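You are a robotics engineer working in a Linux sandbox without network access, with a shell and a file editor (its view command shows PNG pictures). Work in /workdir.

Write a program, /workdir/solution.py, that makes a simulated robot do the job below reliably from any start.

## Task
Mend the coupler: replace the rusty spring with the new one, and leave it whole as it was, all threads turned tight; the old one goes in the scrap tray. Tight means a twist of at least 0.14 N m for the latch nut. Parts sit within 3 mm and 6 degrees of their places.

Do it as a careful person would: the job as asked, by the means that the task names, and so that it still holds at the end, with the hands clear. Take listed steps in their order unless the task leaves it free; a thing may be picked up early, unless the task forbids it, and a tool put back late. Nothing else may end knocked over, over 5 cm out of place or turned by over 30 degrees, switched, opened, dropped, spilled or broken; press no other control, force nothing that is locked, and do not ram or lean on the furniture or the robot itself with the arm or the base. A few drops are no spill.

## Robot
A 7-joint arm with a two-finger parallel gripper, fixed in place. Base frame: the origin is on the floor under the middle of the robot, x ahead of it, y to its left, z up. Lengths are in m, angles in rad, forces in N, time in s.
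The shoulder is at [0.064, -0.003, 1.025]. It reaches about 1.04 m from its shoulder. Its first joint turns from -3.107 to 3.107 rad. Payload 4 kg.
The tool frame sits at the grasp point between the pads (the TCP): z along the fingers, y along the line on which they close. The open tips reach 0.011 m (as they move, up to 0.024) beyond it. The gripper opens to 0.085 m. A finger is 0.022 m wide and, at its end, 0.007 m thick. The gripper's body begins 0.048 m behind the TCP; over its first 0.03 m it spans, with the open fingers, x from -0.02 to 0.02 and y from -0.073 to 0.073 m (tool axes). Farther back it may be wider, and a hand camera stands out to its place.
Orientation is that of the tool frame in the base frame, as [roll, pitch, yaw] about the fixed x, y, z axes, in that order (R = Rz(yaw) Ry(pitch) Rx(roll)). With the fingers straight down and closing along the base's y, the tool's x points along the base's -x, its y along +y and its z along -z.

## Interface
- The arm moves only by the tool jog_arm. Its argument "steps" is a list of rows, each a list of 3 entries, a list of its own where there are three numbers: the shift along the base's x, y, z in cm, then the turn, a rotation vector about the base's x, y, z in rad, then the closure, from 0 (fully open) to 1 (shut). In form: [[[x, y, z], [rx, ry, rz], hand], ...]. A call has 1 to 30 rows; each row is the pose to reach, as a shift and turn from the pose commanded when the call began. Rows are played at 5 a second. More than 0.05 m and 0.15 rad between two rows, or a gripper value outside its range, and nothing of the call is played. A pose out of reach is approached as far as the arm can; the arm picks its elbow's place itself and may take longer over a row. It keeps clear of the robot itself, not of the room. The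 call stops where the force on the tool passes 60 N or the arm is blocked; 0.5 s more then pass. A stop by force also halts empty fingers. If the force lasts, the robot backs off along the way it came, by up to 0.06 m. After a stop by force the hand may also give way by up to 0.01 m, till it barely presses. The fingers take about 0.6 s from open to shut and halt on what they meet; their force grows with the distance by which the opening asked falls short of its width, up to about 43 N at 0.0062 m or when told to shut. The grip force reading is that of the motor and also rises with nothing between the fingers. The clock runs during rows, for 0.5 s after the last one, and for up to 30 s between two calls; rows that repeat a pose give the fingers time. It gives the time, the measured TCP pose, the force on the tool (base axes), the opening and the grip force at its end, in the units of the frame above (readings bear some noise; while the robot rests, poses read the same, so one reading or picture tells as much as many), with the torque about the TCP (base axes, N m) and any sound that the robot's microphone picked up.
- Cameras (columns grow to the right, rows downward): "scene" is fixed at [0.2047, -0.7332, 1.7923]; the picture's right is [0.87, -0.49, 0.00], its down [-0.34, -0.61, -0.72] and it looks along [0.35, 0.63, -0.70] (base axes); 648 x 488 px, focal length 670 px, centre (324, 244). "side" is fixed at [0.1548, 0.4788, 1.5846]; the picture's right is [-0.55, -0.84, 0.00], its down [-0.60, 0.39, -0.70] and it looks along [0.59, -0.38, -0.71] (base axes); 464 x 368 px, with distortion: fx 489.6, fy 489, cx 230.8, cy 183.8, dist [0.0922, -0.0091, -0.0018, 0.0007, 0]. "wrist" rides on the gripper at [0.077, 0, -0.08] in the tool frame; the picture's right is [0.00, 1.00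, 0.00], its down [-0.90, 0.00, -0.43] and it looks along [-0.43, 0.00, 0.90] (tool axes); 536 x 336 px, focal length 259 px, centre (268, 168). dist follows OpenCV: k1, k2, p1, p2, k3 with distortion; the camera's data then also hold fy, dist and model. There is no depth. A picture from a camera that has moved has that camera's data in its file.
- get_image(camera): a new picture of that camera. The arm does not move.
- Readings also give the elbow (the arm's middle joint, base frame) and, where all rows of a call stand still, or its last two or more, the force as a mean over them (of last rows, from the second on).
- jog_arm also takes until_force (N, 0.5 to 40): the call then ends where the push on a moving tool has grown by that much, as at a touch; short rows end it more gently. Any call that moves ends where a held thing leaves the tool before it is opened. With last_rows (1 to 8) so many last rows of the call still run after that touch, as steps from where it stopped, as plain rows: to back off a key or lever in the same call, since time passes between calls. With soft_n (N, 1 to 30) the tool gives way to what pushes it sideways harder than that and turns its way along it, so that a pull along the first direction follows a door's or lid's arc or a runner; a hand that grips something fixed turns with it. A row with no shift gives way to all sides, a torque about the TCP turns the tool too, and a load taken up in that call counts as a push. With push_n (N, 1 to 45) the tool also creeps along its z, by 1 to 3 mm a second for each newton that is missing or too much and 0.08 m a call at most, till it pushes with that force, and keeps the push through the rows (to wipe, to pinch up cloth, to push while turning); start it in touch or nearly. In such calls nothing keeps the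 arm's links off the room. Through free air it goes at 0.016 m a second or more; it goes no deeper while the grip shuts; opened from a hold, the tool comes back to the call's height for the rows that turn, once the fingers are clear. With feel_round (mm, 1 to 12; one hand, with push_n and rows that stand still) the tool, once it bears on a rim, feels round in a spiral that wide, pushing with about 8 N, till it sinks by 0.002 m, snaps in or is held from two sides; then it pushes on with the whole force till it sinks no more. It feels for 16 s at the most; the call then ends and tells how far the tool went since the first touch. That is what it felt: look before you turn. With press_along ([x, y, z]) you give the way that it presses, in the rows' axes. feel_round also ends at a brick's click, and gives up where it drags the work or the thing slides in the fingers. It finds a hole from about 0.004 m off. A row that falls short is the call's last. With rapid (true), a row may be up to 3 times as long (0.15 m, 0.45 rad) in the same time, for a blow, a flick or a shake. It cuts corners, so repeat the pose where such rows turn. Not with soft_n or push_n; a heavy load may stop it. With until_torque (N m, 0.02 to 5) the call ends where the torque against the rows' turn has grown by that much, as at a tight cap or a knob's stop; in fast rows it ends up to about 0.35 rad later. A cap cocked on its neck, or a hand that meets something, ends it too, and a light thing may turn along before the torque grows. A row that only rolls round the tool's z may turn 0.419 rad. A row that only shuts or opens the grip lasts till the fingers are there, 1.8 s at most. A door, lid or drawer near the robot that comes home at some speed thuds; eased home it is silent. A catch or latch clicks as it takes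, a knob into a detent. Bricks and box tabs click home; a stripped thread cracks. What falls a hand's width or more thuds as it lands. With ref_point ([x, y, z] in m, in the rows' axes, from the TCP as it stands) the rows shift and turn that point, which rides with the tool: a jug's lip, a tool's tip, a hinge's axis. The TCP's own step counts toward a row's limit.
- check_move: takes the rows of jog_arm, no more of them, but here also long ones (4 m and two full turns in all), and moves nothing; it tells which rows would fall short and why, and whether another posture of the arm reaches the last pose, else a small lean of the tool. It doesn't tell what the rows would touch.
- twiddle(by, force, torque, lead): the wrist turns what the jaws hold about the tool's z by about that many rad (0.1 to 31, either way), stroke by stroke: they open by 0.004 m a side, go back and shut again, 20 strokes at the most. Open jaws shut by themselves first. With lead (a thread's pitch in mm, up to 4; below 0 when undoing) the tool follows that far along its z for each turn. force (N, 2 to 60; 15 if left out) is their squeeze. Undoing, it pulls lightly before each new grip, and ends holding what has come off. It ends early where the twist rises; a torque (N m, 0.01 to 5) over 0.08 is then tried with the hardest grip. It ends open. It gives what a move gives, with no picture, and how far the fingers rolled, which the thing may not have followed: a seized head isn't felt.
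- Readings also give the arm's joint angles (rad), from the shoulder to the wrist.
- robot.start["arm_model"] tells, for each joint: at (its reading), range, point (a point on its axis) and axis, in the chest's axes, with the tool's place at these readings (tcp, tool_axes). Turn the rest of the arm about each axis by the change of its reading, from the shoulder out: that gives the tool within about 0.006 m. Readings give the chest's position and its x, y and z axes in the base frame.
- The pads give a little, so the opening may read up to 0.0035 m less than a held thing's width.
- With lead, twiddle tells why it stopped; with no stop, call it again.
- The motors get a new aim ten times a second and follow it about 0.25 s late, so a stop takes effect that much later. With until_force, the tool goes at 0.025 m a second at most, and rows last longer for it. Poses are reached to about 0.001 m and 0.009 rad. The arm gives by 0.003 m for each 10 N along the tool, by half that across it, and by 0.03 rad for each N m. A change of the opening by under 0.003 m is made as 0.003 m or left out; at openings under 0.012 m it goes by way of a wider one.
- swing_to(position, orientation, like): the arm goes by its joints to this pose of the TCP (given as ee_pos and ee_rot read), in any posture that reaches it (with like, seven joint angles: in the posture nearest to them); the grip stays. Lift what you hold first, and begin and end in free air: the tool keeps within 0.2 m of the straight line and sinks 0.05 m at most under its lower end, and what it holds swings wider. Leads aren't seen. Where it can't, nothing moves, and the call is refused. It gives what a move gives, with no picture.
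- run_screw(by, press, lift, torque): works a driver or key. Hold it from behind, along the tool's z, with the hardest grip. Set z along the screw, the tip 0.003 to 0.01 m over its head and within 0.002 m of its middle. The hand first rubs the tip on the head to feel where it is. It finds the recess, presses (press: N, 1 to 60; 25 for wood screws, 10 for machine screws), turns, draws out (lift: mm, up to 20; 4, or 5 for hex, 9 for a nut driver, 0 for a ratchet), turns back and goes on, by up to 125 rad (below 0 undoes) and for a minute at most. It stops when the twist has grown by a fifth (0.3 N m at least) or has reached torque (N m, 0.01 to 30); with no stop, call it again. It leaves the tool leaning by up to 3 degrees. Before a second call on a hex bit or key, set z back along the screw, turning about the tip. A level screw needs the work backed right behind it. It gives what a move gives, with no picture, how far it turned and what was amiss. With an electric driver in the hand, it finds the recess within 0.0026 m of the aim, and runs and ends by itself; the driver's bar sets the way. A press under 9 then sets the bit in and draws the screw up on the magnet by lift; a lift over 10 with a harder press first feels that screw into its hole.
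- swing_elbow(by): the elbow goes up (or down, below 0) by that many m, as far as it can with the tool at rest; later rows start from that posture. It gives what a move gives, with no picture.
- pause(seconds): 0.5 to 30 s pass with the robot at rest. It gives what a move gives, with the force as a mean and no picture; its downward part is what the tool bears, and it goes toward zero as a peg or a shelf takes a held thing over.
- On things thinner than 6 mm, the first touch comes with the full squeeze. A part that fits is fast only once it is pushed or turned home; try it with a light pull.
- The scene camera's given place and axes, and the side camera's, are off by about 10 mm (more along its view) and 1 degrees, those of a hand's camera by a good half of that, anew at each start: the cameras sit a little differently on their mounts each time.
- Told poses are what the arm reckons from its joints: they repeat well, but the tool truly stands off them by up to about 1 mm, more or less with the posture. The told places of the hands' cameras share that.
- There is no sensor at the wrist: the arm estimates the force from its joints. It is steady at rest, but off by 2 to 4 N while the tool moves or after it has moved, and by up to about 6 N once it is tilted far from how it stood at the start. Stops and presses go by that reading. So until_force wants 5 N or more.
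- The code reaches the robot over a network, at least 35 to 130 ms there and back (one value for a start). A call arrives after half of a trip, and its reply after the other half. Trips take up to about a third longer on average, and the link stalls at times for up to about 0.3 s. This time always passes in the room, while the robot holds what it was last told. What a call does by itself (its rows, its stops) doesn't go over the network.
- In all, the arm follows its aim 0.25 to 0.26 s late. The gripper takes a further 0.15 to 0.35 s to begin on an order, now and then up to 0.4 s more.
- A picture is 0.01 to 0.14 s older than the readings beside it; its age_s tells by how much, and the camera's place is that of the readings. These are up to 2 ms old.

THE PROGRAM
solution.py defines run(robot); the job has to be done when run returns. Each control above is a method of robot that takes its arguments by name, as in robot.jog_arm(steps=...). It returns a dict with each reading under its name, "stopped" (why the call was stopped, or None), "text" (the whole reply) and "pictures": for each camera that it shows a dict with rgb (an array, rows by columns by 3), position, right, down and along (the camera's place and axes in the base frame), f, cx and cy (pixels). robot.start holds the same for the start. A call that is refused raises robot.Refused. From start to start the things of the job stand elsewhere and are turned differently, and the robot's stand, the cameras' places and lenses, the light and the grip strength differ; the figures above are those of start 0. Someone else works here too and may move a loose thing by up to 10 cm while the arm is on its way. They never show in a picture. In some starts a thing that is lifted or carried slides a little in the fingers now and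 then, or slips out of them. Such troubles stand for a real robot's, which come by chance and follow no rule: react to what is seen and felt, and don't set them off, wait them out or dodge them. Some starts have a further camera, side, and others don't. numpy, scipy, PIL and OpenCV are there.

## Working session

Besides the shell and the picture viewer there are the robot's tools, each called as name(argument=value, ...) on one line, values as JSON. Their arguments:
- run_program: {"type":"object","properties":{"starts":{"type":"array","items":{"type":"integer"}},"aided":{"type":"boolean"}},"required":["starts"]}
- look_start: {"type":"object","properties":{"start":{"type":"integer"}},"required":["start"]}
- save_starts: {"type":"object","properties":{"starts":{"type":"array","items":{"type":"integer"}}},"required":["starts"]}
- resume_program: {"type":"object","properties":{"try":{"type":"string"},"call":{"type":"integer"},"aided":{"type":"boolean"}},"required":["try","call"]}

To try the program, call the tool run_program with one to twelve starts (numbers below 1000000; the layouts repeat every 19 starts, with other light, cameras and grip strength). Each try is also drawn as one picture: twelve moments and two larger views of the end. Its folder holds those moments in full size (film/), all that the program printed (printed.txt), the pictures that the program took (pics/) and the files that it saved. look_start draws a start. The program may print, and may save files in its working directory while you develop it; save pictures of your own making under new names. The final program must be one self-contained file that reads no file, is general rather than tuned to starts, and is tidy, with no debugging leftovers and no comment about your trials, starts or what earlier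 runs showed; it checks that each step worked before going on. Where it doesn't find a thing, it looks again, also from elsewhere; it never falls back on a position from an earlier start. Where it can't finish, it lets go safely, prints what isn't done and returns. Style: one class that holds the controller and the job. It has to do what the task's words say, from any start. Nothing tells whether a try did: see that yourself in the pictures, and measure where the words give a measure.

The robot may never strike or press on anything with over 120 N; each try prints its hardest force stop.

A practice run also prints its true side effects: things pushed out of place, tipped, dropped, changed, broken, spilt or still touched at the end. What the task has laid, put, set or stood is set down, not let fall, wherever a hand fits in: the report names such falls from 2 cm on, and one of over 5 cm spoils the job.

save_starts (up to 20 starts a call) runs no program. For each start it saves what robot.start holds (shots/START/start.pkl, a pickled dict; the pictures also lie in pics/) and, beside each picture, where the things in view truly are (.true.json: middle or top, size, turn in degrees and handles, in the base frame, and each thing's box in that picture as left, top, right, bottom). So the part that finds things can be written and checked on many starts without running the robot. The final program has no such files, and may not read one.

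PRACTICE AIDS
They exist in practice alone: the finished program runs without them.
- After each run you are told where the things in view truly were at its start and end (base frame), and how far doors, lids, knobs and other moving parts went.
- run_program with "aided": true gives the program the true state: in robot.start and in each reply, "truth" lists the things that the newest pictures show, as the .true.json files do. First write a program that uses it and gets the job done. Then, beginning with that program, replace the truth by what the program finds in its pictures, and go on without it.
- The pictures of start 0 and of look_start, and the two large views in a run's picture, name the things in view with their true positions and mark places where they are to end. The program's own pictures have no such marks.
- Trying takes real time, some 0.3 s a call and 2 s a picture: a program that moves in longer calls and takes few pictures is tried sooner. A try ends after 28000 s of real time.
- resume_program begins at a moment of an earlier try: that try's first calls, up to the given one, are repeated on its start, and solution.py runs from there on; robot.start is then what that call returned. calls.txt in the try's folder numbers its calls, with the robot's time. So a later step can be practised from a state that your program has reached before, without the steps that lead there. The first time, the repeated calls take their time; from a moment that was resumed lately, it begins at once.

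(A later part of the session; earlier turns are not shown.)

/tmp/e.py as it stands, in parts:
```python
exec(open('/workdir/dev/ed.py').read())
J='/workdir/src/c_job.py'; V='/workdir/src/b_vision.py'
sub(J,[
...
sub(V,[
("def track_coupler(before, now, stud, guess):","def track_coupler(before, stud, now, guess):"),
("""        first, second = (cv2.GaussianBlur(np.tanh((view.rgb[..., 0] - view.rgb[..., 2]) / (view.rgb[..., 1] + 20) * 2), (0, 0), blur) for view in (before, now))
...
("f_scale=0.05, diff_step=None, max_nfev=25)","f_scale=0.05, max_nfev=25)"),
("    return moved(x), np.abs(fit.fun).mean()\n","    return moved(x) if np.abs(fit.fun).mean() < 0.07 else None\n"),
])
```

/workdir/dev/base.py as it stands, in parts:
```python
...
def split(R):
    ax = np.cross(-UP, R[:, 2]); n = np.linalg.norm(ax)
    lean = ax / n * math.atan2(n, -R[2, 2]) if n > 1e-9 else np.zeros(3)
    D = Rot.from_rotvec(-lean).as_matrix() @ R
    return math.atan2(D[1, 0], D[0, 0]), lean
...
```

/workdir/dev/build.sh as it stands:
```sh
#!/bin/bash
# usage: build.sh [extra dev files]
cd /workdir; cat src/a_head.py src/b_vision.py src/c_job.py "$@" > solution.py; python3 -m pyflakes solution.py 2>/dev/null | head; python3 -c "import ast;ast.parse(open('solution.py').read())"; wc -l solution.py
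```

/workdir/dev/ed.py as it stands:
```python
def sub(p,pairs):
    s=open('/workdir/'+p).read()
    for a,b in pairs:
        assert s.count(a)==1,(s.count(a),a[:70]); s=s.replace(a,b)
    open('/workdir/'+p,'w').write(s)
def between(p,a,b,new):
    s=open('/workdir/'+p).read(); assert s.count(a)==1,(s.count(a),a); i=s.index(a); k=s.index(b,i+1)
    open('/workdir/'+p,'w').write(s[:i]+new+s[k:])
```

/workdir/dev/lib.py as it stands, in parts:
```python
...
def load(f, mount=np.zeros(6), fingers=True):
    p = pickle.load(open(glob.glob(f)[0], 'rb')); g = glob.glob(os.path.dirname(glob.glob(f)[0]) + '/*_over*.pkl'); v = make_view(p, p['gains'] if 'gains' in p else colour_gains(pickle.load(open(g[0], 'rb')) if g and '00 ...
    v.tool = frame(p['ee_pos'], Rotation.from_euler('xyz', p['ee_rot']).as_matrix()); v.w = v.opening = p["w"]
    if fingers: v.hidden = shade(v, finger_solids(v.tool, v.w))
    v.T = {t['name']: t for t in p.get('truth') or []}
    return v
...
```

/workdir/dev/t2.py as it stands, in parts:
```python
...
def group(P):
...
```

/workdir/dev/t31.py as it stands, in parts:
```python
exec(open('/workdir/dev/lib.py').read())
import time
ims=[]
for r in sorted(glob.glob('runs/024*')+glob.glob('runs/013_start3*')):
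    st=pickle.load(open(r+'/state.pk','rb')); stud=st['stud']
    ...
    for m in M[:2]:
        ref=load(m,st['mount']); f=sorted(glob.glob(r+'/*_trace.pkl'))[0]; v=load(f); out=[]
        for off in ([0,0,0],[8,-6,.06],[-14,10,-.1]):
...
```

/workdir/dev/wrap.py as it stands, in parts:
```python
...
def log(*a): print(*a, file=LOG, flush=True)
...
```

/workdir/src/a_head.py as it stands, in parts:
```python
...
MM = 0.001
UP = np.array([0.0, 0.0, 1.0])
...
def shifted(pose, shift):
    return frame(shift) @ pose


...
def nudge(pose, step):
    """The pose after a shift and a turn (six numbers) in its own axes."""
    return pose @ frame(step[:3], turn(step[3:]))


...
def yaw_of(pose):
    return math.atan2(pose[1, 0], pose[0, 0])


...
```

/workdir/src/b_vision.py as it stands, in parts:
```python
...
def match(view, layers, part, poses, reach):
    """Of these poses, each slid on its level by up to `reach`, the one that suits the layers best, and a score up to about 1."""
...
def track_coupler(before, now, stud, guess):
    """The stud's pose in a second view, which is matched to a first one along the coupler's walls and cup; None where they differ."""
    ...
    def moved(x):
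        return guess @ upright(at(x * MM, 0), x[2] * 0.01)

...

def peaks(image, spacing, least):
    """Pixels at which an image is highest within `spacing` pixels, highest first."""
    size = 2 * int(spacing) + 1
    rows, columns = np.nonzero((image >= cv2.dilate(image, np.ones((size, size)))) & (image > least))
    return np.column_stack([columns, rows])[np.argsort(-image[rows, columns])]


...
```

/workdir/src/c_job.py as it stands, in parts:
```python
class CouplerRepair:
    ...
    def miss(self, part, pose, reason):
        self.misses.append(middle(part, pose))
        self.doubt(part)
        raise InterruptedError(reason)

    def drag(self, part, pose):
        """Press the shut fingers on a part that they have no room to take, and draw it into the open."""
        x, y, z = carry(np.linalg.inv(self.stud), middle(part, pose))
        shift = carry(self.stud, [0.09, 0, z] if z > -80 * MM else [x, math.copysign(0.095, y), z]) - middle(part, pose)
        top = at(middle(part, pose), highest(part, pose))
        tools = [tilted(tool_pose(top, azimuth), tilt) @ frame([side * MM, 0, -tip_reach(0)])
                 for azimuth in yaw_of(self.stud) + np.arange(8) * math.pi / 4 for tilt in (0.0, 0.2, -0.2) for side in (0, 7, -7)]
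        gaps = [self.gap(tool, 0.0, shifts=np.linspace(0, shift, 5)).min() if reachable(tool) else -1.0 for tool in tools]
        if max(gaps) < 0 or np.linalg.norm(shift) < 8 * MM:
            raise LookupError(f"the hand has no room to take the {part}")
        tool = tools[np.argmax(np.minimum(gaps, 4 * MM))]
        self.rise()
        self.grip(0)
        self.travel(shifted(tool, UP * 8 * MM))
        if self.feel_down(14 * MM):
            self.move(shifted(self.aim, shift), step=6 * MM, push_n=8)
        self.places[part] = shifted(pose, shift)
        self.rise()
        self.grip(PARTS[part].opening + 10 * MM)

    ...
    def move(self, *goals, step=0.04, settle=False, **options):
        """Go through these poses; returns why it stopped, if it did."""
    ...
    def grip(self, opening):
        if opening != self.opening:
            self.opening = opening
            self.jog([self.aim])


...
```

```bash
cd /workdir && sed -i "s#J='/workdir/src/c_job.py'; V='/workdir/src/b_vision.py'#J='src/c_job.py'; V='src/b_vision.py'#" /tmp/e.py && python3 /tmp/e.py && dev/build.sh && cat dev/lib.py | head -40; cat > dev/t32.py <<'EOF'
exec(open('/workdir/dev/lib.py').read())
import time
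src=open('/workdir/src/b_vision.py').read(); src=src[src.index('def track_coupler'):src.index('def peaks')].replace("return moved(x) if np.abs(fit.fun).mean() < 0.07 else None","return moved(x), np.abs(fit.fun).mean()"); exec(src)
for r in sorted(glob.glob('runs/024*')+glob.glob('runs/013*')+glob.glob('runs/023*')):
    F=sorted(glob.glob(r+'/*_trace.pkl'))
    if len(F)<2: continue
    stud=pickle.load(open(F[0],'rb'))['stud']; ref=load(F[0]); out=[]
    for f in F[1:12]:
        t=time.time(); p,e=track_coupler(ref,stud,load(f),stud); d=np.linalg.inv(stud)@p
        out.append('%.1f %.1f %.1f° e%.3f'%(*d[:2,3]*1000,math.degrees(yaw_of(d)),e))
    print(r[5:],*out,'%.1fs'%(time.time()-t),sep=' | ')
EOF
python3 dev/t32.py
```

```text
1687 solution.py
import os, glob, pickle, json, sys
sys.path.insert(0,'/workdir/dev')
for _f in sorted(glob.glob('/workdir/src/[ab]*.py')): exec(compile(open(_f).read(), _f, 'exec'))
from mont import mont
np.set_printoptions(precision=2, suppress=True, linewidth=200)
def load(f, mount=np.zeros(6), fingers=True):
    p = pickle.load(open(glob.glob(f)[0], 'rb')); g = glob.glob(os.path.dirname(glob.glob(f)[0]) + '/*_over*.pkl'); v = make_view(p, p['gains'] if 'gains' in p else colour_gains(pickle.load(open(g[0], 'rb')) if g and '006' in f else p)); v.raw = p; v.told = p.get('told', v.pose); v.pose = nudge(v.told, p.get('mount', mount) if not np.any(mount) else mount)
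    v.tool = frame(p['ee_pos'], Rotation.from_euler('xyz', p['ee_rot']).as_matrix()); v.w = v.opening = p["w"]
    if fingers: v.hidden = shade(v, finger_solids(v.tool, v.w))
    v.T = {t['name']: t for t in p.get('truth') or []}
    return v
def draw(v, pts=(), edges=None, c=None, half=60, s=3, mask=None):
    im = np.clip(v.rgb, 0, 255).astype(np.uint8)[:, :, ::-1].copy()
    if mask is not None: im[mask > 0] = im[mask > 0] * 0.6 + np.array([0, 60, 0])
    if c is None: c = np.mean(pts, 0)
    if half is None: x0 = y0 = 0
    else:
        x0, y0 = int(np.clip(c[0] - half, 0, im.shape[1] - 2 * half)), int(np.clip(c[1] - half, 0, im.shape[0] - 2 * half)); im = im[y0:y0 + 2 * half, x0:x0 + 2 * half]
    im = cv2.resize(im, None, fx=s, fy=s, interpolation=cv2.INTER_CUBIC)
    for P, col in ((pts, (0, 0, 255)), (edges.pixels if edges is not None else [], (0, 255, 0))):
        for q in P: cv2.circle(im, (int((q[0] - x0 + .5) * s), int((q[1] - y0 + .5) * s)), 1, col, -1)
    return im
013_start3 | -0.1 -0.0 0.1° e0.009 | -0.1 0.1 -0.0° e0.009 | 0.0s
013_start38 | 0.1 0.2 -0.0° e0.009 | -0.1 0.1 -0.1° e0.007 | 0.0s
013_start44 | -0.5 0.1 0.1° e0.017 | 0.0 0.3 -0.1° e0.016 | 0.2 0.2 0.1° e0.015 | -0.0 0.2 -0.0° e0.016 | -0.1 0.3 -0.1° e0.016 | -0.1 -0.0 -0.0° e0.016 | -0.5 -0.0 0.0° e0.016 | 0.0s
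023_start3 | 0.4 0.0 0.1° e0.009 | 0.0s
024_start2 | -0.5 0.2 0.1° e0.015 | 0.1 0.2 -0.1° e0.013 | -0.6 0.0 -0.1° e0.014 | 0.0s
024_start44 | 0.4 0.2 0.1° e0.015 | 0.2 0.2 0.1° e0.016 | 0.0s
024_start58 | -0.5 0.3 -0.1° e0.014 | -0.4 0.3 -0.1° e0.014 | 0.1 0.3 -0.0° e0.015 | 0.0s
```

```bash
cd /workdir && cat > /tmp/e.py <<'EOF'
exec(open('/workdir/dev/ed.py').read())
J='src/c_job.py'
sub(J,[
("""        self.first_sight = None
        self.look_at_stud()
""",""),
("""        self.first_sight = None
        self.jostled = False
""","""        self.first_sight = None
        self.coupler_checked = False
"""),
("                self.jostled = True\n","                self.coupler_checked = False\n"),
("if near or self.jostled:","if near or not self.coupler_checked:"),
("        self.jostled = False\n        return view","        self.coupler_checked = True\n        return view"),
("        self.places[part], self.jostled = shifted(pose, shift), True\n","        self.places[part] = shifted(pose, shift)\n        self.coupler_checked = False\n"),
("""            opening += 0.3 * MM if force > 1.2 else -0.3 * MM
""","""            opening += 0.3 * MM if force > 1.2 else -0.3 * MM
        else:
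            self.grip(size.opening)
            self.miss("washer", pose, "the fingers missed the washer")
"""),
])
EOF
python3 /tmp/e.py && dev/build.sh && cat dev/mock.py | head -90
```

```text
1689 solution.py
# Logic test: ideal arm, crude contacts, vision stubbed by the truth, random slips.
exec(open('/workdir/dev/t12.py').read().split("if __name__")[0])
import traceback
class Refused(Exception): pass
class Mock:
    Refused=Refused
    def __init__(s,j0,seed,p):
        s.rng=np.random.default_rng(seed); s.p=p; s.stud=j0.stud; s.bz=j0.bench_z; s.j0=j0
        s.P={k:j0.seated(k) for k in ('old spring','clamp','nut')}; s.P['new spring']=j0.places['new spring']; s.screwed=True
        s.tool=within_reach(tool_pose(s.stud[:3,3]+UP*.2,0)); s.w=.085; s.held=None; s.t=0; s.ev=[]; s.start=s.rep(); s.mingap=1
    def rep(s,stop=None): return dict(ee_pos=s.tool[:3,3].copy(),ee_rot=Rotation.from_matrix(s.tool[:3,:3]).as_euler('xyz'),stopped=stop,gripper_width=s.w,**{'joint angles':[0]*7})
    def level(s,part,pose):
        x,y,_=carry(np.linalg.inv(s.stud),middle(part,pose))
        if math.hypot(x,y)<.003: return s.stud[2,3]+(THREAD_START if part=='nut' else PARTS[part].seat)
        if -.021<x<.15 and abs(y)<.033: return s.stud[2,3]-.067
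        return s.bz
    def drop(s,wild):
        part,s.held=s.held,None; pose=s.tool@s.hold; c=middle(part,pose)
        if wild and (apart(c,s.stud[:3,3])>.003 or s.rng.random()<.3):
            x=s.rng.uniform(.02,.12); y=s.rng.choice([s.rng.uniform(-.02,.02),-.09,.09]); c=carry(s.stud,[x,y,0])
            R=resting_poses(part,c); pose=R[s.rng.integers(len(R))] if s.rng.random()<.5 else R[0]
            if part=='clamp': pose=upright(c,yaw_of(s.stud)+(s.rng.uniform(-3,3) if abs(y)>.05 else 0))
        else:
            z=pose[:3,2]; zz=np.sign(z[2])*UP if abs(z[2])>.7 else at(z,0)/np.linalg.norm(z[:2]); pose=frame(pose[:3,3],turn(swing(z,zz))@pose[:3,:3])
            if zz[2]<0 and 'spring' in part: pose=upright(middle(part,pose))
        s.P[part]=shifted(pose,UP*(s.level(part,pose)-lowest(part,pose)))
        if wild: s.ev.append('SLIP %s %s up%.0f'%(part,(carry(np.linalg.inv(s.stud),middle(part,s.P[part]))*1000).round()[:2],s.P[part][2,2]))
    def jog_arm(s,steps,until_force=None,push_n=None):
        assert 1<=len(steps)<=30; T0=s.aim if hasattr(s,'aim') else s.tool; prev=T0; s.t+=.5
        for sh,r,c in steps:
            T=frame(T0[:3,3]+np.array(sh)/100,turn(r)@T0[:3,:3]); s.t+=.2
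            assert np.linalg.norm(T[:3,3]-prev[:3,3])<=.05 and np.linalg.norm(turn_between(prev,T))<=.15 and 0<=c<=1,'row'
            assert np.linalg.norm(wrist_of(T)-SHOULDER)<.73,'reach'
            tips=carry(T,[0,0,.024]); o=(1-c)*.085
            if push_n:
                k=min(s.P,key=lambda k:apart(middle(k,s.P[k]),tips)); s.P[k]=shifted(s.P[k],T[:3,3]-prev[:3,3])
            if s.held and until_force:
                d=s.level(s.held,T@s.hold)-lowest(s.held,T@s.hold)
                if d>0: s.aim=s.tool=shifted(T,UP*d); return s.rep('force')
            if not s.held and until_force and o<.001 and any(apart(middle(k,p),tips)<.012 and tips[2]<highest(k,p) for k,p in s.P.items()): s.aim=s.tool=T; return s.rep('force')
            moved=np.linalg.norm(T[:3,3]-prev[:3,3]); prev=s.aim=s.tool=T
            if s.held:
                if o>s.w+.002: s.drop(False); s.w=o
                elif moved>.005 and not until_force and s.rng.random()<s.p: s.drop(True); s.w=0; return s.rep('left the tool')
            else:
                near=[k for k,p in s.P.items() if np.linalg.norm(middle(k,p)-tips)<.02 and middle(k,p)[2]+PARTS[k].height/2>tips[2]]
                if o<.001 and s.w>.015 and near:
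                    k=min(near,key=lambda k:np.linalg.norm(middle(k,s.P[k])-tips)); s.held=k; s.hold=np.linalg.inv(T)@s.P.pop(k); s.w=PARTS[k].width
                else: s.w=o
        return s.rep()
    def twiddle(s,by,**k):
        s.t+=200
        if 'nut' not in s.P or apart(s.P['nut'][:3,3],s.stud[:3,3])>.003: s.w=.017; return s.rep()
        s.P['nut']=shifted(s.stud,UP*(THREAD_START if by<0 else -.018)); s.screwed=by>0; s.w=.0189 if by<0 else .029
        s.aim=s.tool=shifted(s.tool,UP*.009*-np.sign(by)); return s.rep('it has come off' if by<0 else 'torque')
class J(CouplerRepair):
    def __init__(s,robot):
        s.__dict__.update(pickle.loads(pickle.dumps(robot.j0.__dict__))); s.robot=robot; s.troubles=(InterruptedError,LookupError,Refused); s.note(robot.start); s.aim=s.tool; s.opening=.085; s.tilt=0
    def find_coupler(s): s.places.update({p:s.seated(p) for p in ('old spring','clamp','washer','nut')})
    def look(s): return SimpleNamespace(tool=s.tool)
    def measure_slide(s): return 0.
    def sight(s,view,part):
        p=s.robot.P.get(part); return [(1,p)] if p is not None and .005<apart(p[:3,3],s.stud[:3,3]) and apart(p[:3,3],view.tool[:3,3])<.15 else []
    def seek_clamp(s):
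        s.look_at(s.doubtful['clamp']); return s.robot.P['clamp']
    def look_closely(s,part,pose): s.places[part]=s.robot.P[part]; return s.robot.P[part]
    def jog(s,poses,**o):
        s.robot.aim=s.aim
        for p in poses:
            g=s.gap(p,s.opening if not s.held else PARTS[s.held].width)
            if g<-.001 and apart(p[:3,3],s.stud[:3,3])>.006 and s.opening>0: s.robot.ev.append('GAP %.0f'%(g*1000)); break
        return super().jog(poses,**o)
def find_on_stud(view,part,seat):
    p=M.P.get('clamp' if part=='washer' else part)
    return (seat if part=='washer' else p) if p is not None and apart(p[:3,3],seat[:3,3])<.005 else None
def find_tray(view,z): return M.j0.tray
import io,contextlib
R=sorted(glob.glob('runs/009*')+glob.glob('runs/011*')+glob.glob('runs/012_start0')); J0={}
for seed in range(int(sys.argv[1]),int(sys.argv[2])):
    r=R[seed%len(R)][5:]; j0=J0.get(r) or J0.setdefault(r,offline(r))
    if 'new spring' not in j0.places or j0.tray is None: continue
    M=Mock(j0,seed,float(sys.argv[3])); out=io.StringIO()
    try:
        with contextlib.redirect_stdout(out): J(M).run()
    except Exception: print(traceback.format_exc()[-900:])
    L=out.getvalue().strip().split('\n'); print(seed,r[4:],'t%.0f'%M.t,*M.ev,[l[19:] for l in L[:-1] if 'slipped' not in l],'OK' if 'mended' in L[-1] else L[-1][:80],flush=True)
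```

```bash
cd /workdir && cat > /tmp/e.py <<'EOF'
exec(open('/workdir/dev/ed.py').read())
J='src/c_job.py'
sub(J,[
("""        self.move(nudge(deeper, [0, 0, 0, 0, 0, math.pi / 3]), settle=True)
""","""        self.move(nudge(deeper, [0, 0, 0, 0, 0, 2 * math.pi / 3]), settle=True)
"""),
("""        self.move(shifted(deeper, UP * MM))
""","""        self.move(nudge(deeper, [0, 0, -MM, 0, 0, math.pi / 3]))
"""),
])
EOF
python3 /tmp/e.py && dev/build.sh
```

```text
1689 solution.py
```

run_program(starts=[105,107,110,99])

```text
start 105: the program ran to its end; ended at 1054 s after 279 calls; force stops 0; side effects: none; picture: runs/025_start105/film.png
truly, at the start (base frame, m): ball coupler middle [0.389, -0.513, 0.798], turned 47.0 degrees; new spring middle [0.207, -0.644, 0.761], turned 43.0 degrees; ball clamp middle [0.369, -0.535, 0.83], turned 47.0 degrees; latch washer middle [0.376, -0.528, 0.837], turned 47.0 degrees; latch nut middle [0.376, -0.528, 0.846], turned 47.0 degrees; rusty spring middle [0.376, -0.528, 0.807], turned 47.0 degrees; scrap top [0.565, -0.324, 0.744], turned 47.0 degrees; coupler leaflet middle [0.211, -0.359, 0.873], turned 44.0 degrees
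truly, at the end (base frame, m): ball coupler middle [0.389, -0.513, 0.798], turned 47.0 degrees; new spring middle [0.376, -0.528, 0.807], turned 46.0 degrees; ball clamp middle [0.368, -0.532, 0.83], turned 28.0 degrees; latch washer middle [0.375, -0.528, 0.838], turned 27.0 degrees; latch nut middle [0.376, -0.528, 0.855], turned -32.0 degrees; rusty spring middle [0.567, -0.325, 0.761], turned 47.0 degrees; scrap top [0.565, -0.324, 0.744], turned 47.0 degrees; coupler leaflet middle [0.211, -0.359, 0.873], turned 44.0 degrees; latch parts tray middle [0.223, -0.69, 0.746], turned 43.0 degrees; scrap tray middle [0.565, -0.324, 0.754], turned 47.0 degrees; leg eye middle [0.679, -0.636, 0.752], turned 40.0 degrees; blue bullet plug middle [0.098, -0.783, 0.746], turned -135.0 degrees; brown bullet plug middle [0.652, -0.229, 0.746], turned -135.0 degrees; blue bullet plug middle [0.076, -0.805, 0.746], turned -135.0 degrees; blue test lead middle [-0.002, -0.704, 0.742]
truly, parts that move: tow bar swivel fork turns from 0 (shut) to 90 (open) degrees: -0 at the start, -0 to -0 on the way, -0 at the end; tow bar inner rod slides from 0 (shut) to 220 (open) mm: 0.1 at the start, 0.1 to 0.1 on the way, 0.1 at the end
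Trying again, since the nut caught on the stud.
Trying again, since nothing bore the old spring.
Trying again, since the nut caught on the stud.
Trying again, since the clamp caught on the stud.
Trying again, since the clamp caught on the stud.
Trying again, since the clamp caught on the stud.
Trying again, since the clamp caught on the stud.
Trying again, since the clamp caught on the stud.
Trying again, since the clamp caught on the stud.
Trying again, since the clamp caught on the stud.
Stopped because the clamp caught on the stud. Not done: fit and tighten the nut.

start 107: the program ran to its end; ended at 606 s after 136 calls; force stops 0; side effects: none; picture: runs/025_start107/film.png
truly, at the start (base frame, m): ball coupler middle [0.422, -0.533, 0.798], turned 29.0 degrees; new spring middle [0.197, -0.657, 0.761], turned 45.0 degrees; ball clamp middle [0.396, -0.547, 0.83], turned 29.0 degrees; latch washer middle [0.404, -0.542, 0.837], turned 29.0 degrees; latch nut middle [0.404, -0.542, 0.846], turned 29.0 degrees; rusty spring middle [0.404, -0.542, 0.807], turned 29.0 degrees; scrap top [0.582, -0.339, 0.744], turned 41.0 degrees; scrap tray middle [0.582, -0.339, 0.754], turned 41.0 degrees; coupler leaflet middle [0.203, -0.374, 0.873], turned 46.0 degrees; brown bullet plug middle [0.652, -0.229, 0.746], turned -135.0 degrees; brown test lead middle [0.574, -0.128, 0.742]; brown bullet plug middle [0.675, -0.206, 0.746], turned -135.0 degrees; green bullet plug middle [0.691, -0.19, 0.746], turned -135.0 degrees; green test lead middle [0.612, -0.089, 0.742]; green bullet plug middle [0.713, -0.167, 0.746], turned -135.0 degrees
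truly, at the end (base frame, m): ball coupler middle [0.422, -0.533, 0.798], turned 29.0 degrees; new spring middle [0.405, -0.543, 0.807], turned 45.0 degrees; ball clamp middle [0.397, -0.547, 0.83], turned 29.0 degrees; latch washer middle [0.404, -0.542, 0.837], turned 29.0 degrees; latch nut middle [0.404, -0.542, 0.846], turned -77.0 degrees; rusty spring middle [0.58, -0.342, 0.761], turned 29.0 degrees; scrap top [0.582, -0.339, 0.744], turned 41.0 degrees; coupler leaflet middle [0.203, -0.374, 0.873], turned 46.0 degrees; latch parts tray middle [0.215, -0.703, 0.746], turned 45.0 degrees; scrap tray middle [0.582, -0.339, 0.754], turned 41.0 degrees; leg eye middle [0.679, -0.636, 0.752], turned 40.0 degrees
Trying again, since the nut caught on the stud.
The coupler is mended and the rusty spring is in the scrap tray.

start 110: the program ran to its end; ended at 576 s after 118 calls; force stops 0; side effects: none; picture: runs/025_start110/film.png
truly, at the start (base frame, m): ball coupler middle [0.417, -0.57, 0.798], turned 48.0 degrees; new spring middle [0.217, -0.684, 0.761], turned 36.0 degrees; ball clamp middle [0.398, -0.592, 0.83], turned 48.0 degrees; latch washer middle [0.404, -0.585, 0.837], turned 48.0 degrees; latch nut middle [0.404, -0.585, 0.846], turned 48.0 degrees; rusty spring middle [0.404, -0.585, 0.807], turned 48.0 degrees; scrap top [0.624, -0.375, 0.744], turned 51.0 degrees; coupler leaflet middle [0.251, -0.378, 0.873], turned 45.0 degrees
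truly, at the end (base frame, m): ball coupler middle [0.417, -0.57, 0.798], turned 48.0 degrees; new spring middle [0.404, -0.585, 0.807], turned 36.0 degrees; ball clamp middle [0.398, -0.591, 0.83], turned 47.0 degrees; latch washer middle [0.404, -0.585, 0.837], turned 48.0 degrees; latch nut middle [0.404, -0.585, 0.846], turned 67.0 degrees; rusty spring middle [0.619, -0.383, 0.761], turned 48.0 degrees; scrap top [0.624, -0.375, 0.744], turned 51.0 degrees; coupler leaflet middle [0.251, -0.378, 0.873], turned 45.0 degrees; latch parts tray middle [0.227, -0.732, 0.746], turned 36.0 degrees; scrap tray middle [0.624, -0.375, 0.754], turned 51.0 degrees; leg eye middle [0.715, -0.672, 0.752], turned 40.0 degrees; blue bullet plug middle [0.134, -0.818, 0.746], turned -135.0 degrees
The coupler is mended and the rusty spring is in the scrap tray.

start 99: the program ran to its end; ended at 581 s after 161 calls; force stops 0; side effects: none; picture: runs/025_start99/film.png
truly, at the start (base frame, m): ball coupler middle [0.644, -0.254, 0.798], turned 102.0 degrees; new spring middle [0.588, -0.485, 0.761], turned 94.0 degrees; ball clamp middle [0.65, -0.283, 0.83], turned 102.0 degrees; latch washer middle [0.649, -0.274, 0.837], turned 102.0 degrees; latch nut middle [0.648, -0.274, 0.846], turned 102.0 degrees; rusty spring middle [0.648, -0.274, 0.807], turned 102.0 degrees; scrap top [0.671, 0.027, 0.744], turned 100.0 degrees; coupler leaflet middle [0.389, -0.25, 0.873], turned 90.0 degrees
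truly, at the end (base frame, m): ball coupler middle [0.644, -0.254, 0.798], turned 102.0 degrees; new spring middle [0.588, -0.485, 0.761], turned 94.0 degrees; ball clamp middle [0.65, -0.284, 0.83], turned 102.0 degrees; latch washer middle [0.649, -0.274, 0.838], turned 102.0 degrees; latch nut middle [0.648, -0.274, 0.855], turned 111.0 degrees; rusty spring middle [0.649, -0.274, 0.807], turned 102.0 degrees; scrap top [0.671, 0.027, 0.744], turned 100.0 degrees; coupler leaflet middle [0.389, -0.25, 0.873], turned 90.0 degrees; latch parts tray middle [0.634, -0.502, 0.746], turned 94.0 degrees; scrap tray middle [0.671, 0.027, 0.754], turned 100.0 degrees; leg eye middle [0.93, -0.12, 0.752], turned 85.0 degrees; blue bullet plug middle [0.623, -0.634, 0.746], turned -90.0 degrees; blue bullet plug middle [0.623, -0.666, 0.746], turned -90.0 degrees; blue test lead middle [0.496, -0.65, 0.742]; yellow bullet plug middle [0.623, -0.689, 0.746], turned -90.0 degrees; brown bullet plug middle [0.623, 0.149, 0.746], turned -90.0 degrees
Trying again, since the nut caught on the stud.
Trying again, since the nut caught on the stud.
Trying again, since the nut caught on the stud.
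Trying again, since the nut caught on the stud.
Trying again, since the nut caught on the stud.
Trying again, since the nut caught on the stud.
Trying again, since the nut caught on the stud.
Trying again, since the nut caught on the stud.
Stopped because the nut caught on the stud. Not done: take the nut off; take the clamp and washer off; put the rusty spring in the scrap tray; fit the new spring, the clamp and the washer; fit and tighten the nut.
```

```bash
cd /workdir; ls runs/025_start99 | head; sed -n 18,48p runs/025_start99/calls.txt | cut -c1-260
```

```text
calls.txt
film
film.png
pics
printed.txt
solution.py
18 28.6 s get_image
19 30.1 s jog_arm
20 32.0 s jog_arm
21 101.4 s twiddle
22 170.8 s twiddle
23 238.1 s twiddle
24 239.9 s jog_arm
25 241.1 s jog_arm
26 244.9 s jog_arm
27 246.3 s jog_arm
28 249.2 s jog_arm
29 250.4 s jog_arm
30 251.3 s jog_arm
31 253.3 s jog_arm
32 254.0 s jog_arm
33 255.2 s jog_arm
34 256.6 s jog_arm
35 257.8 s jog_arm
36 257.9 s get_image
37 259.1 s jog_arm
38 260.9 s jog_arm
39 279.9 s twiddle
40 281.6 s jog_arm
41 282.6 s jog_arm
42 286.4 s jog_arm
43 287.7 s jog_arm
44 289.9 s jog_arm
45 291.3 s jog_arm
46 292.0 s jog_arm
47 293.2 s jog_arm
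48 294.0 s jog_arm
```

View /workdir/runs/025_start105/film.png

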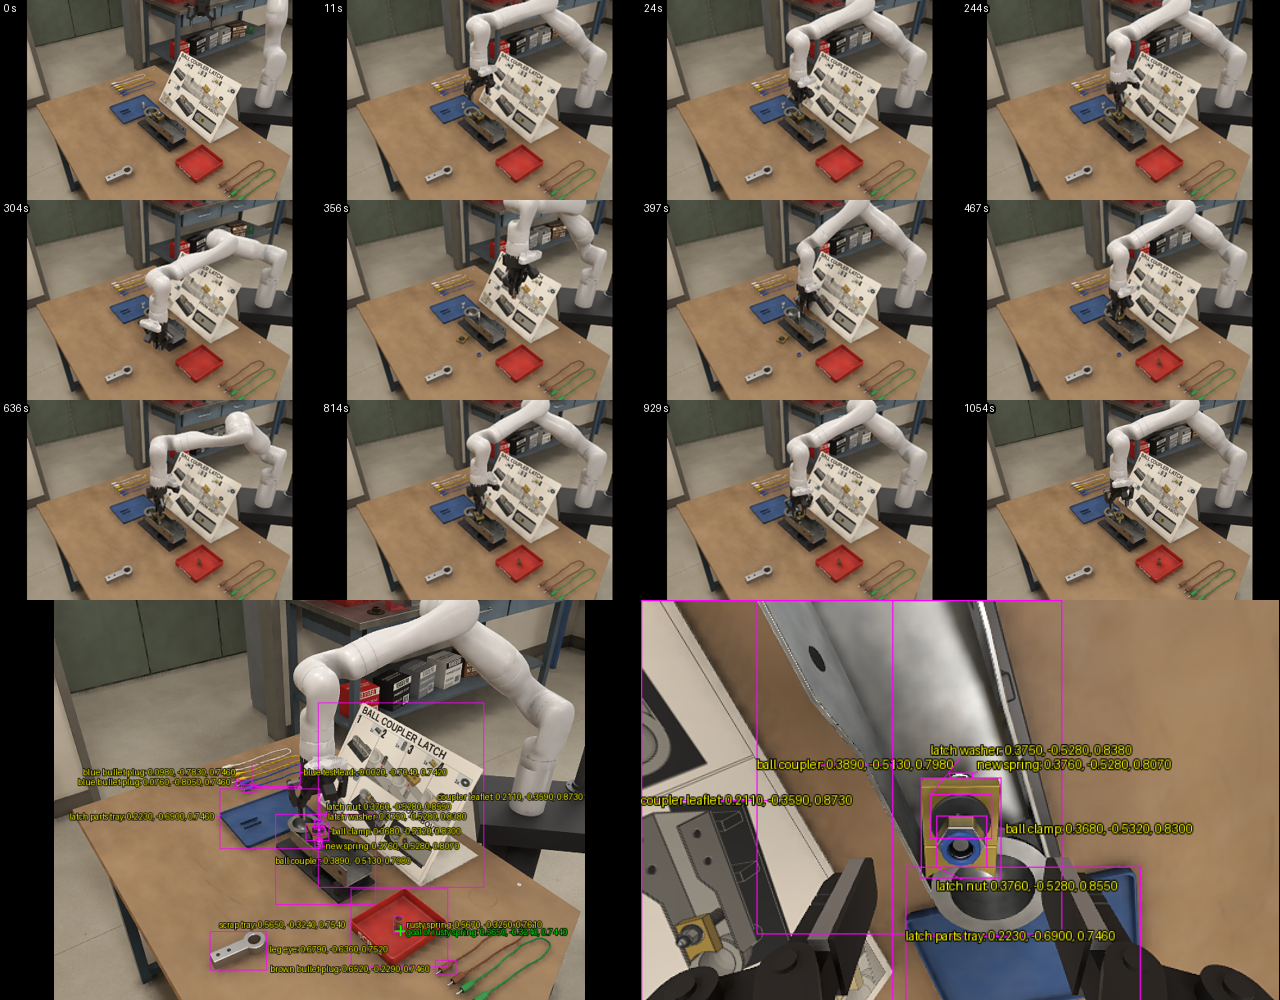

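```bash
cd /workdir && ls runs/025_start105/pics | grep png | tr '\n' ' '; echo; grep -n -E "twiddle|get_image" runs/025_start105/calls.txt | cut -d: -f2 | tr '\n' ';'; echo; cat dev/mont.py; ls runs/025_start105/pics | head -5; grep -n twiddle runs/025_start107/calls.txt runs/025_start110/calls.txt runs/024_start44/calls.txt runs/024_start2/calls.txt | cut -d: -f1,3
```

```text
000_scene.png 000_side.png 000_wrist.png 001_scene.png 003_wrist.png 006_wrist.png 009_wrist.png 011_wrist.png 021_wrist.png 043_wrist.png 081_wrist.png 085_wrist.png 099_wrist.png 101_wrist.png 104_wrist.png 111_wrist.png 114_wrist.png 122_wrist.png 124_wrist.png 127_wrist.png 139_wrist.png 142_wrist.png 155_wrist.png 157_wrist.png 160_wrist.png 165_wrist.png 174_wrist.png 185_wrist.png 207_wrist.png 220_wrist.png 233_wrist.png 246_wrist.png 259_wrist.png 271_wrist.png 284_wrist.png 298_wrist.png 
1 0.1 s get_image;3 5.1 s get_image;5 7.2 s get_image;7 11.5 s get_image;9 13.8 s get_image;17 26.2 s get_image;20 107.0 s twiddle;21 176.2 s twiddle;22 243.7 s twiddle;35 263.1 s get_image;38 285.8 s twiddle;69 354.3 s get_image;72 359.8 s get_image;85 389.3 s get_image;87 391.1 s get_image;90 394.3 s get_image;96 404.7 s get_image;99 409.2 s get_image;106 420.4 s get_image;108 424.2 s get_image;111 427.4 s get_image;122 446.9 s get_image;125 451.7 s get_image;137 471.3 s get_image;139 473.4 s get_image;142 480.0 s get_image;147 487.9 s get_image;155 496.4 s get_image;158 563.3 s twiddle;159 635.5 s twiddle;160 673.0 s twiddle;163 679.0 s get_image;166 744.5 s twiddle;167 813.5 s twiddle;168 882.4 s twiddle;169 901.1 s twiddle;182 920.9 s get_image;194 937.4 s get_image;207 955.0 s get_image;220 972.8 s get_image;232 988.9 s get_image;244 1005.7 s get_image;257 1023.2 s get_image;270 1040.5 s get_image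;
import sys, cv2, numpy as np, pickle
def load(f):
    if f.endswith('.pkl'): return pickle.load(open(f,'rb'))['rgb'][:,:,::-1].copy()
    return cv2.imread(f)
def mont(files, out='/workdir/v/a.png', cols=2, s=1.0, crop=None):
    ims=[]
    for f in files:
        im=load(f) if isinstance(f,str) else f
        if crop: im=im[crop[1]:crop[3],crop[0]:crop[2]]
        ims.append(cv2.resize(im,None,fx=s,fy=s,interpolation=cv2.INTER_CUBIC if s>=1 else cv2.INTER_AREA))
    h=max(i.shape[0] for i in ims); w=max(i.shape[1] for i in ims)
    ims=[cv2.copyMakeBorder(i,0,h-i.shape[0],0,w-i.shape[1],cv2.BORDER_CONSTANT) for i in ims]
    while len(ims)%cols: ims.append(np.zeros_like(ims[0]))
    cv2.imwrite(out,np.vstack([np.hstack(ims[i:i+cols]) for i in range(0,len(ims),cols)]))
if __name__=='__main__':
    cols=int(sys.argv[1]); s=float(sys.argv[2]); crop=None; fs=sys.argv[3:]
    if ',' in fs[0]: crop=[int(x) for x in fs[0].split(',')]; fs=fs[1:]
    mont(fs,cols=cols,s=s,crop=crop)
000_scene.json
000_scene.png
000_side.json
000_side.png
000_wrist.json
runs/025_start107/calls.txt:21 101.1 s twiddle
runs/025_start107/calls.txt:22 170.3 s twiddle
runs/025_start107/calls.txt:23 237.1 s twiddle
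runs/025_start107/calls.txt:39 279.1 s twiddle
runs/025_start107/calls.txt:130 488.0 s twiddle
runs/025_start107/calls.txt:131 559.9 s twiddle
runs/025_start107/calls.txt:132 598.4 s twiddle
runs/025_start110/calls.txt:20 99.7 s twiddle
runs/025_start110/calls.txt:21 168.7 s twiddle
runs/025_start110/calls.txt:22 235.6 s twiddle
runs/025_start110/calls.txt:112 458.1 s twiddle
runs/025_start110/calls.txt:113 530.7 s twiddle
runs/025_start110/calls.txt:114 568.8 s twiddle
runs/024_start44/calls.txt:18 105.3 s twiddle
runs/024_start44/calls.txt:19 174.9 s twiddle
runs/024_start44/calls.txt:20 241.9 s twiddle
runs/024_start44/calls.txt:186 601.6 s twiddle
runs/024_start44/calls.txt:187 673.6 s twiddle
runs/024_start44/calls.txt:188 711.4 s twiddle
runs/024_start2/calls.txt:18 97.9 s twiddle
runs/024_start2/calls.txt:19 166.8 s twiddle
runs/024_start2/calls.txt:20 233.7 s twiddle
runs/024_start2/calls.txt:223 598.5 s twiddle
runs/024_start2/calls.txt:224 670.0 s twiddle
runs/024_start2/calls.txt:225 709.1 s twiddle
```

```bash
cd /workdir && for r in 024_start2 024_start44 013_start3 013_start38; do echo $r; grep "turn_nut<fasten" runs/$r/log.txt | cut -c1-230; done
```

```text
024_start2
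 534.7 turn_nut<fasten_nut [641.6 248.3 876.4] az 82 lean 0 F [1.0, 0.9, -0.5] w 32.5/0.0N q -0.1 0.1 1.3 1.0  
 598.5 turn_nut<fasten_nut [641.2 248.  873.1] az -158 lean 1 F [-0.5, 1.2, 0.3] w 29.0/0.1N q 0.6 -0.5 1.3 -2.9 16.755 
 670.0 turn_nut<fasten_nut [641.7 248.1 869.4] az -148 lean 0 F [-1.1, 0.4, -2.0] w 29.0/0.1N q 0.6 -0.5 1.3 -2.7 15.533 
 709.1 turn_nut<fasten_nut [641.8 247.8 868.1] az -54 lean 1 F [-1.2, 0.9, 0.0] w 29.7/0.0N q 0.2 -0.2 1.3 -1.2 5.62 the twist at the wrist rose to the torque asked fo
024_start44
 536.2 turn_nut<fasten_nut [ 623.9 -105.   875.6] az 73 lean 0 F [0.5, 1.5, 0.7] w 32.5/0.0N q -0.4 0.3 1.1 1.3  
 601.6 turn_nut<fasten_nut [ 624.2 -104.7  872.5] az 163 lean 1 F [-1.0, 1.3, 0.3] w 29.0/0.0N q 0.8 -0.6 1.2 -2.8 17.279 
 673.6 turn_nut<fasten_nut [ 624.3 -104.9  869.4] az 163 lean 1 F [-0.2, 0.9, 1.1] w 29.0/0.0N q 0.8 -0.6 1.2 -2.8 15.708 
 711.4 turn_nut<fasten_nut [ 624.2 -105.3  868. ] az -61 lean 1 F [0.3, 1.3, 1.8] w 29.0/0.1N q 0.2 -0.2 1.1 -0.7 4.712 the twist at the wrist rose to the torque asked fo
013_start3
 420.1 turn_nut<fasten_nut [466.2 514.1 875.6] az 141 lean 0 F [-1.1, -0.8, 1.7] w 31.7 q -0.4 0.4 1.4 1.4  
 484.6 turn_nut<fasten_nut [466.4 514.  871. ] az -120 lean 0 F [-0.4, -1.0, 1.1] w 33.3 q 0.4 -0.4 1.4 -2.8 17.104 
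 556.6 turn_nut<fasten_nut [466.4 514.  867.7] az -120 lean 1 F [-0.6, -1.6, 1.1] w 29.1 q 0.4 -0.4 1.3 -2.8 15.708 
 595.3 turn_nut<fasten_nut [466.1 514.1 866.7] az -17 lean 1 F [-0.1, -1.1, 0.6] w 29.1 q 0.1 -0.1 1.3 -1.1 5.166 the twist at the wrist rose to the torque asked fo
013_start38
 398.1 turn_nut<fasten_nut [679.2 121.2 875.8] az -104 lean 0 F [1.3, -1.3, 0.8] w 32.0 q 0.5 -0.4 1.3 -1.8  
 458.1 turn_nut<fasten_nut [679.7 121.7 874.2] az -164 lean 0 F [0.0, -0.8, 1.1] w 29.0 q 0.6 -0.5 1.3 -2.8 13.614 
 530.9 turn_nut<fasten_nut [679.5 121.5 871.6] az -164 lean 1 F [-0.1, -1.9, 1.2] w 29.0 q 0.6 -0.5 1.3 -2.8 15.708 
 582.9 turn_nut<fasten_nut [679.4 122.2 870.3] az -59 lean 1 F [-0.9, -0.9, 0.3] w 29.0 q 0.2 -0.2 1.3 -1.1 8.308 the twist at the wrist rose to the torque asked fo
```

```bash
cd /workdir/runs/025_start105/pics && python3 /workdir/dev/mont.py 4 1.6 168,100,368,320 021_wrist.png 043_wrist.png 157_wrist.png 160_wrist.png 174_wrist.png 185_wrist.png 207_wrist.png 298_wrist.png
```

```text
(no output)
```

View /workdir/v/a.png

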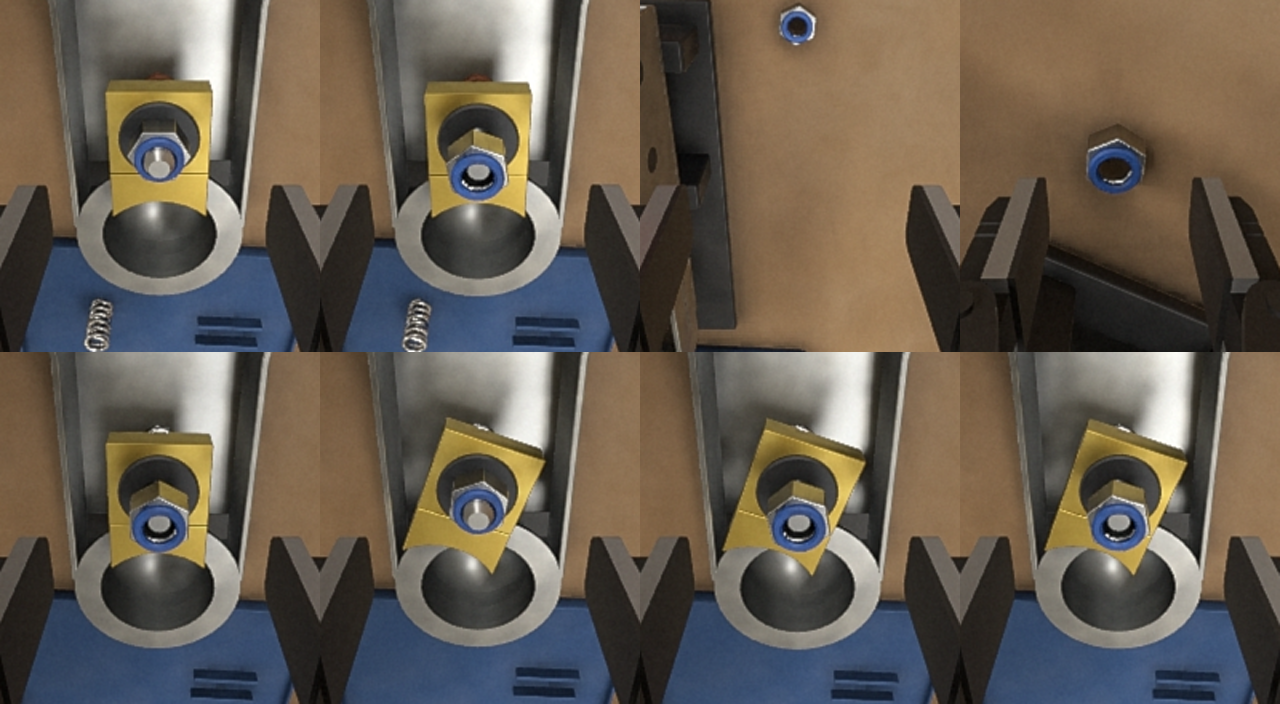

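```bash
cd /workdir && cat > dev/slides.py <<'EOF'
import re,glob,sys
import numpy as np
for f in sorted(glob.glob('/workdir/runs/0[0-9][0-9]_*/log.txt')):
    prev=None; step=''
    for l in open(f):
        if l.startswith('=='): step=l[3:].strip()
        m=re.search(r'IN \[([^\]]*)\] (\S+)',l); t=re.match(r'\s*(\d+\.\d) (\S+)',l)
        if l.startswith('!!') and 'slipped' in l: print(f[14:-8],step,'SLIP',l[3:30],'last',prev)
        if m:
            v=np.array([float(x) for x in m.group(1).split()])
            if prev is not None and np.linalg.norm(v-prev[0])>2.5 and 'feel' not in l: print(f[14:-8],step,t.group(1),t.group(2),prev[0],'->',v,m.group(2),re.search(r'w \S+',l).group(0))
            prev=(v,t.group(2))
        elif t: prev=None if 'grip' in t.group(2) else prev
EOF
python3 dev/slides.py | cut -c1-170 | head -50
```

```text
009_start38 remove_nut SLIP the nut slipped out of the  last None
009_start44 remove_nut SLIP the nut slipped out of the  last None
010_start38  SLIP the nut slipped out of the  last None
010_start38  SLIP the nut slipped out of the  last None
011_start44 cycle SLIP the new spring slipped out  last (array([ -0.4,   1.5, 131.6]), 'cycle')
011_start58 cycle SLIP the new spring slipped out  last (array([ 60.4,   2.8, 158. ]), 'set_down<put_aside')
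012_start0 == clamp 357.3 drop<clamp [-10.7   0.1  17.1] -> [-10.6   0.8  19.5] 15 w 38.1
012_start59 == nut 257.3 drop<nut [ 0.7 -0.9  9.6] -> [0.7 0.3 6.2] 50 w 18.7
013_start44 remove_clamp 259.7 set_down<put_aside [-10.5   0.5  17.9] -> [-33.7 -15.3  62.6] 57 w 0.0
013_start44 remove_clamp SLIP the clamp slipped out of th last (array([-33.7, -15.3,  62.6]), 'set_down<put_aside')
016_start3 == plain SLIP the washer slipped out of t last (array([ 1.2, 20.4, 53.8]), 'lift_off')
021_start3 == (29.6, 29.2, 28.8, 28.4, 28, 28.6) 0.8 302.0 set_down<put_aside [1.000e-01 1.000e-01 1.451e+02] -> [-155.6 -313.7   52.7] 0 w 28.3/0.0N
021_start3 == (29.6, 29.2, 28.8, 28.4, 28, 28.6) 0.8 303.8 set_down<put_aside [-155.6 -313.7   52.7] -> [-154.8 -313.2   27. ] 0 w 28.3/0.0N
021_start3 == (29.6, 29.2, 28.8, 28.4, 28, 28.6) 0.4 364.7 put_on_stud<put_on_stud [ -0.2  -2.7 145.2] -> [ 309.6 -119.4  145.6] 0 w 29.1/0.0N
022_start3 off 297.6 set_down<put_aside [-0.3  0.4 58. ] -> [-194.6   56.6  -33.3] 1 w 28.9/0.1N
022_start3 off 299.6 set_down<put_aside [-194.6   56.6  -33.3] -> [-194.5   56.9  -60.1] 1 w 28.9/0.0N
024_start2 remove_nut 246.6 set_down<put_aside [-0.1 -0.3 10.2] -> [-0.2  0.5  7.7] 0 w 18.9/22.8N
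024_start2 remove_clamp 262.6 set_down<put_aside [-9.9  0.4 16.9] -> [-74.4 -26.2 137.4] 98 w 0.0/18.4N
024_start2 remove_clamp SLIP the clamp slipped out of th last (array([-74.4, -26.2, 137.4]), 'set_down<put_aside')
024_start2 scrap_old_spring 418.2 set_down<scrap_old_spring [-0.5  0.4 25.1] -> [-3.2  0.4 26.3] 9 w 17.1/22.6N
024_start44 fasten_nut SLIP the nut slipped out of the  last None
024_start66 remove_clamp 263.3 set_down<put_aside [-10.3  -0.2  16.8] -> [-13.8   0.9 143.4] 15 w 0.0/36.0N
024_start66 remove_clamp SLIP the clamp slipped out of th last (array([-13.8,   0.9, 143.4]), 'set_down<put_aside')
```

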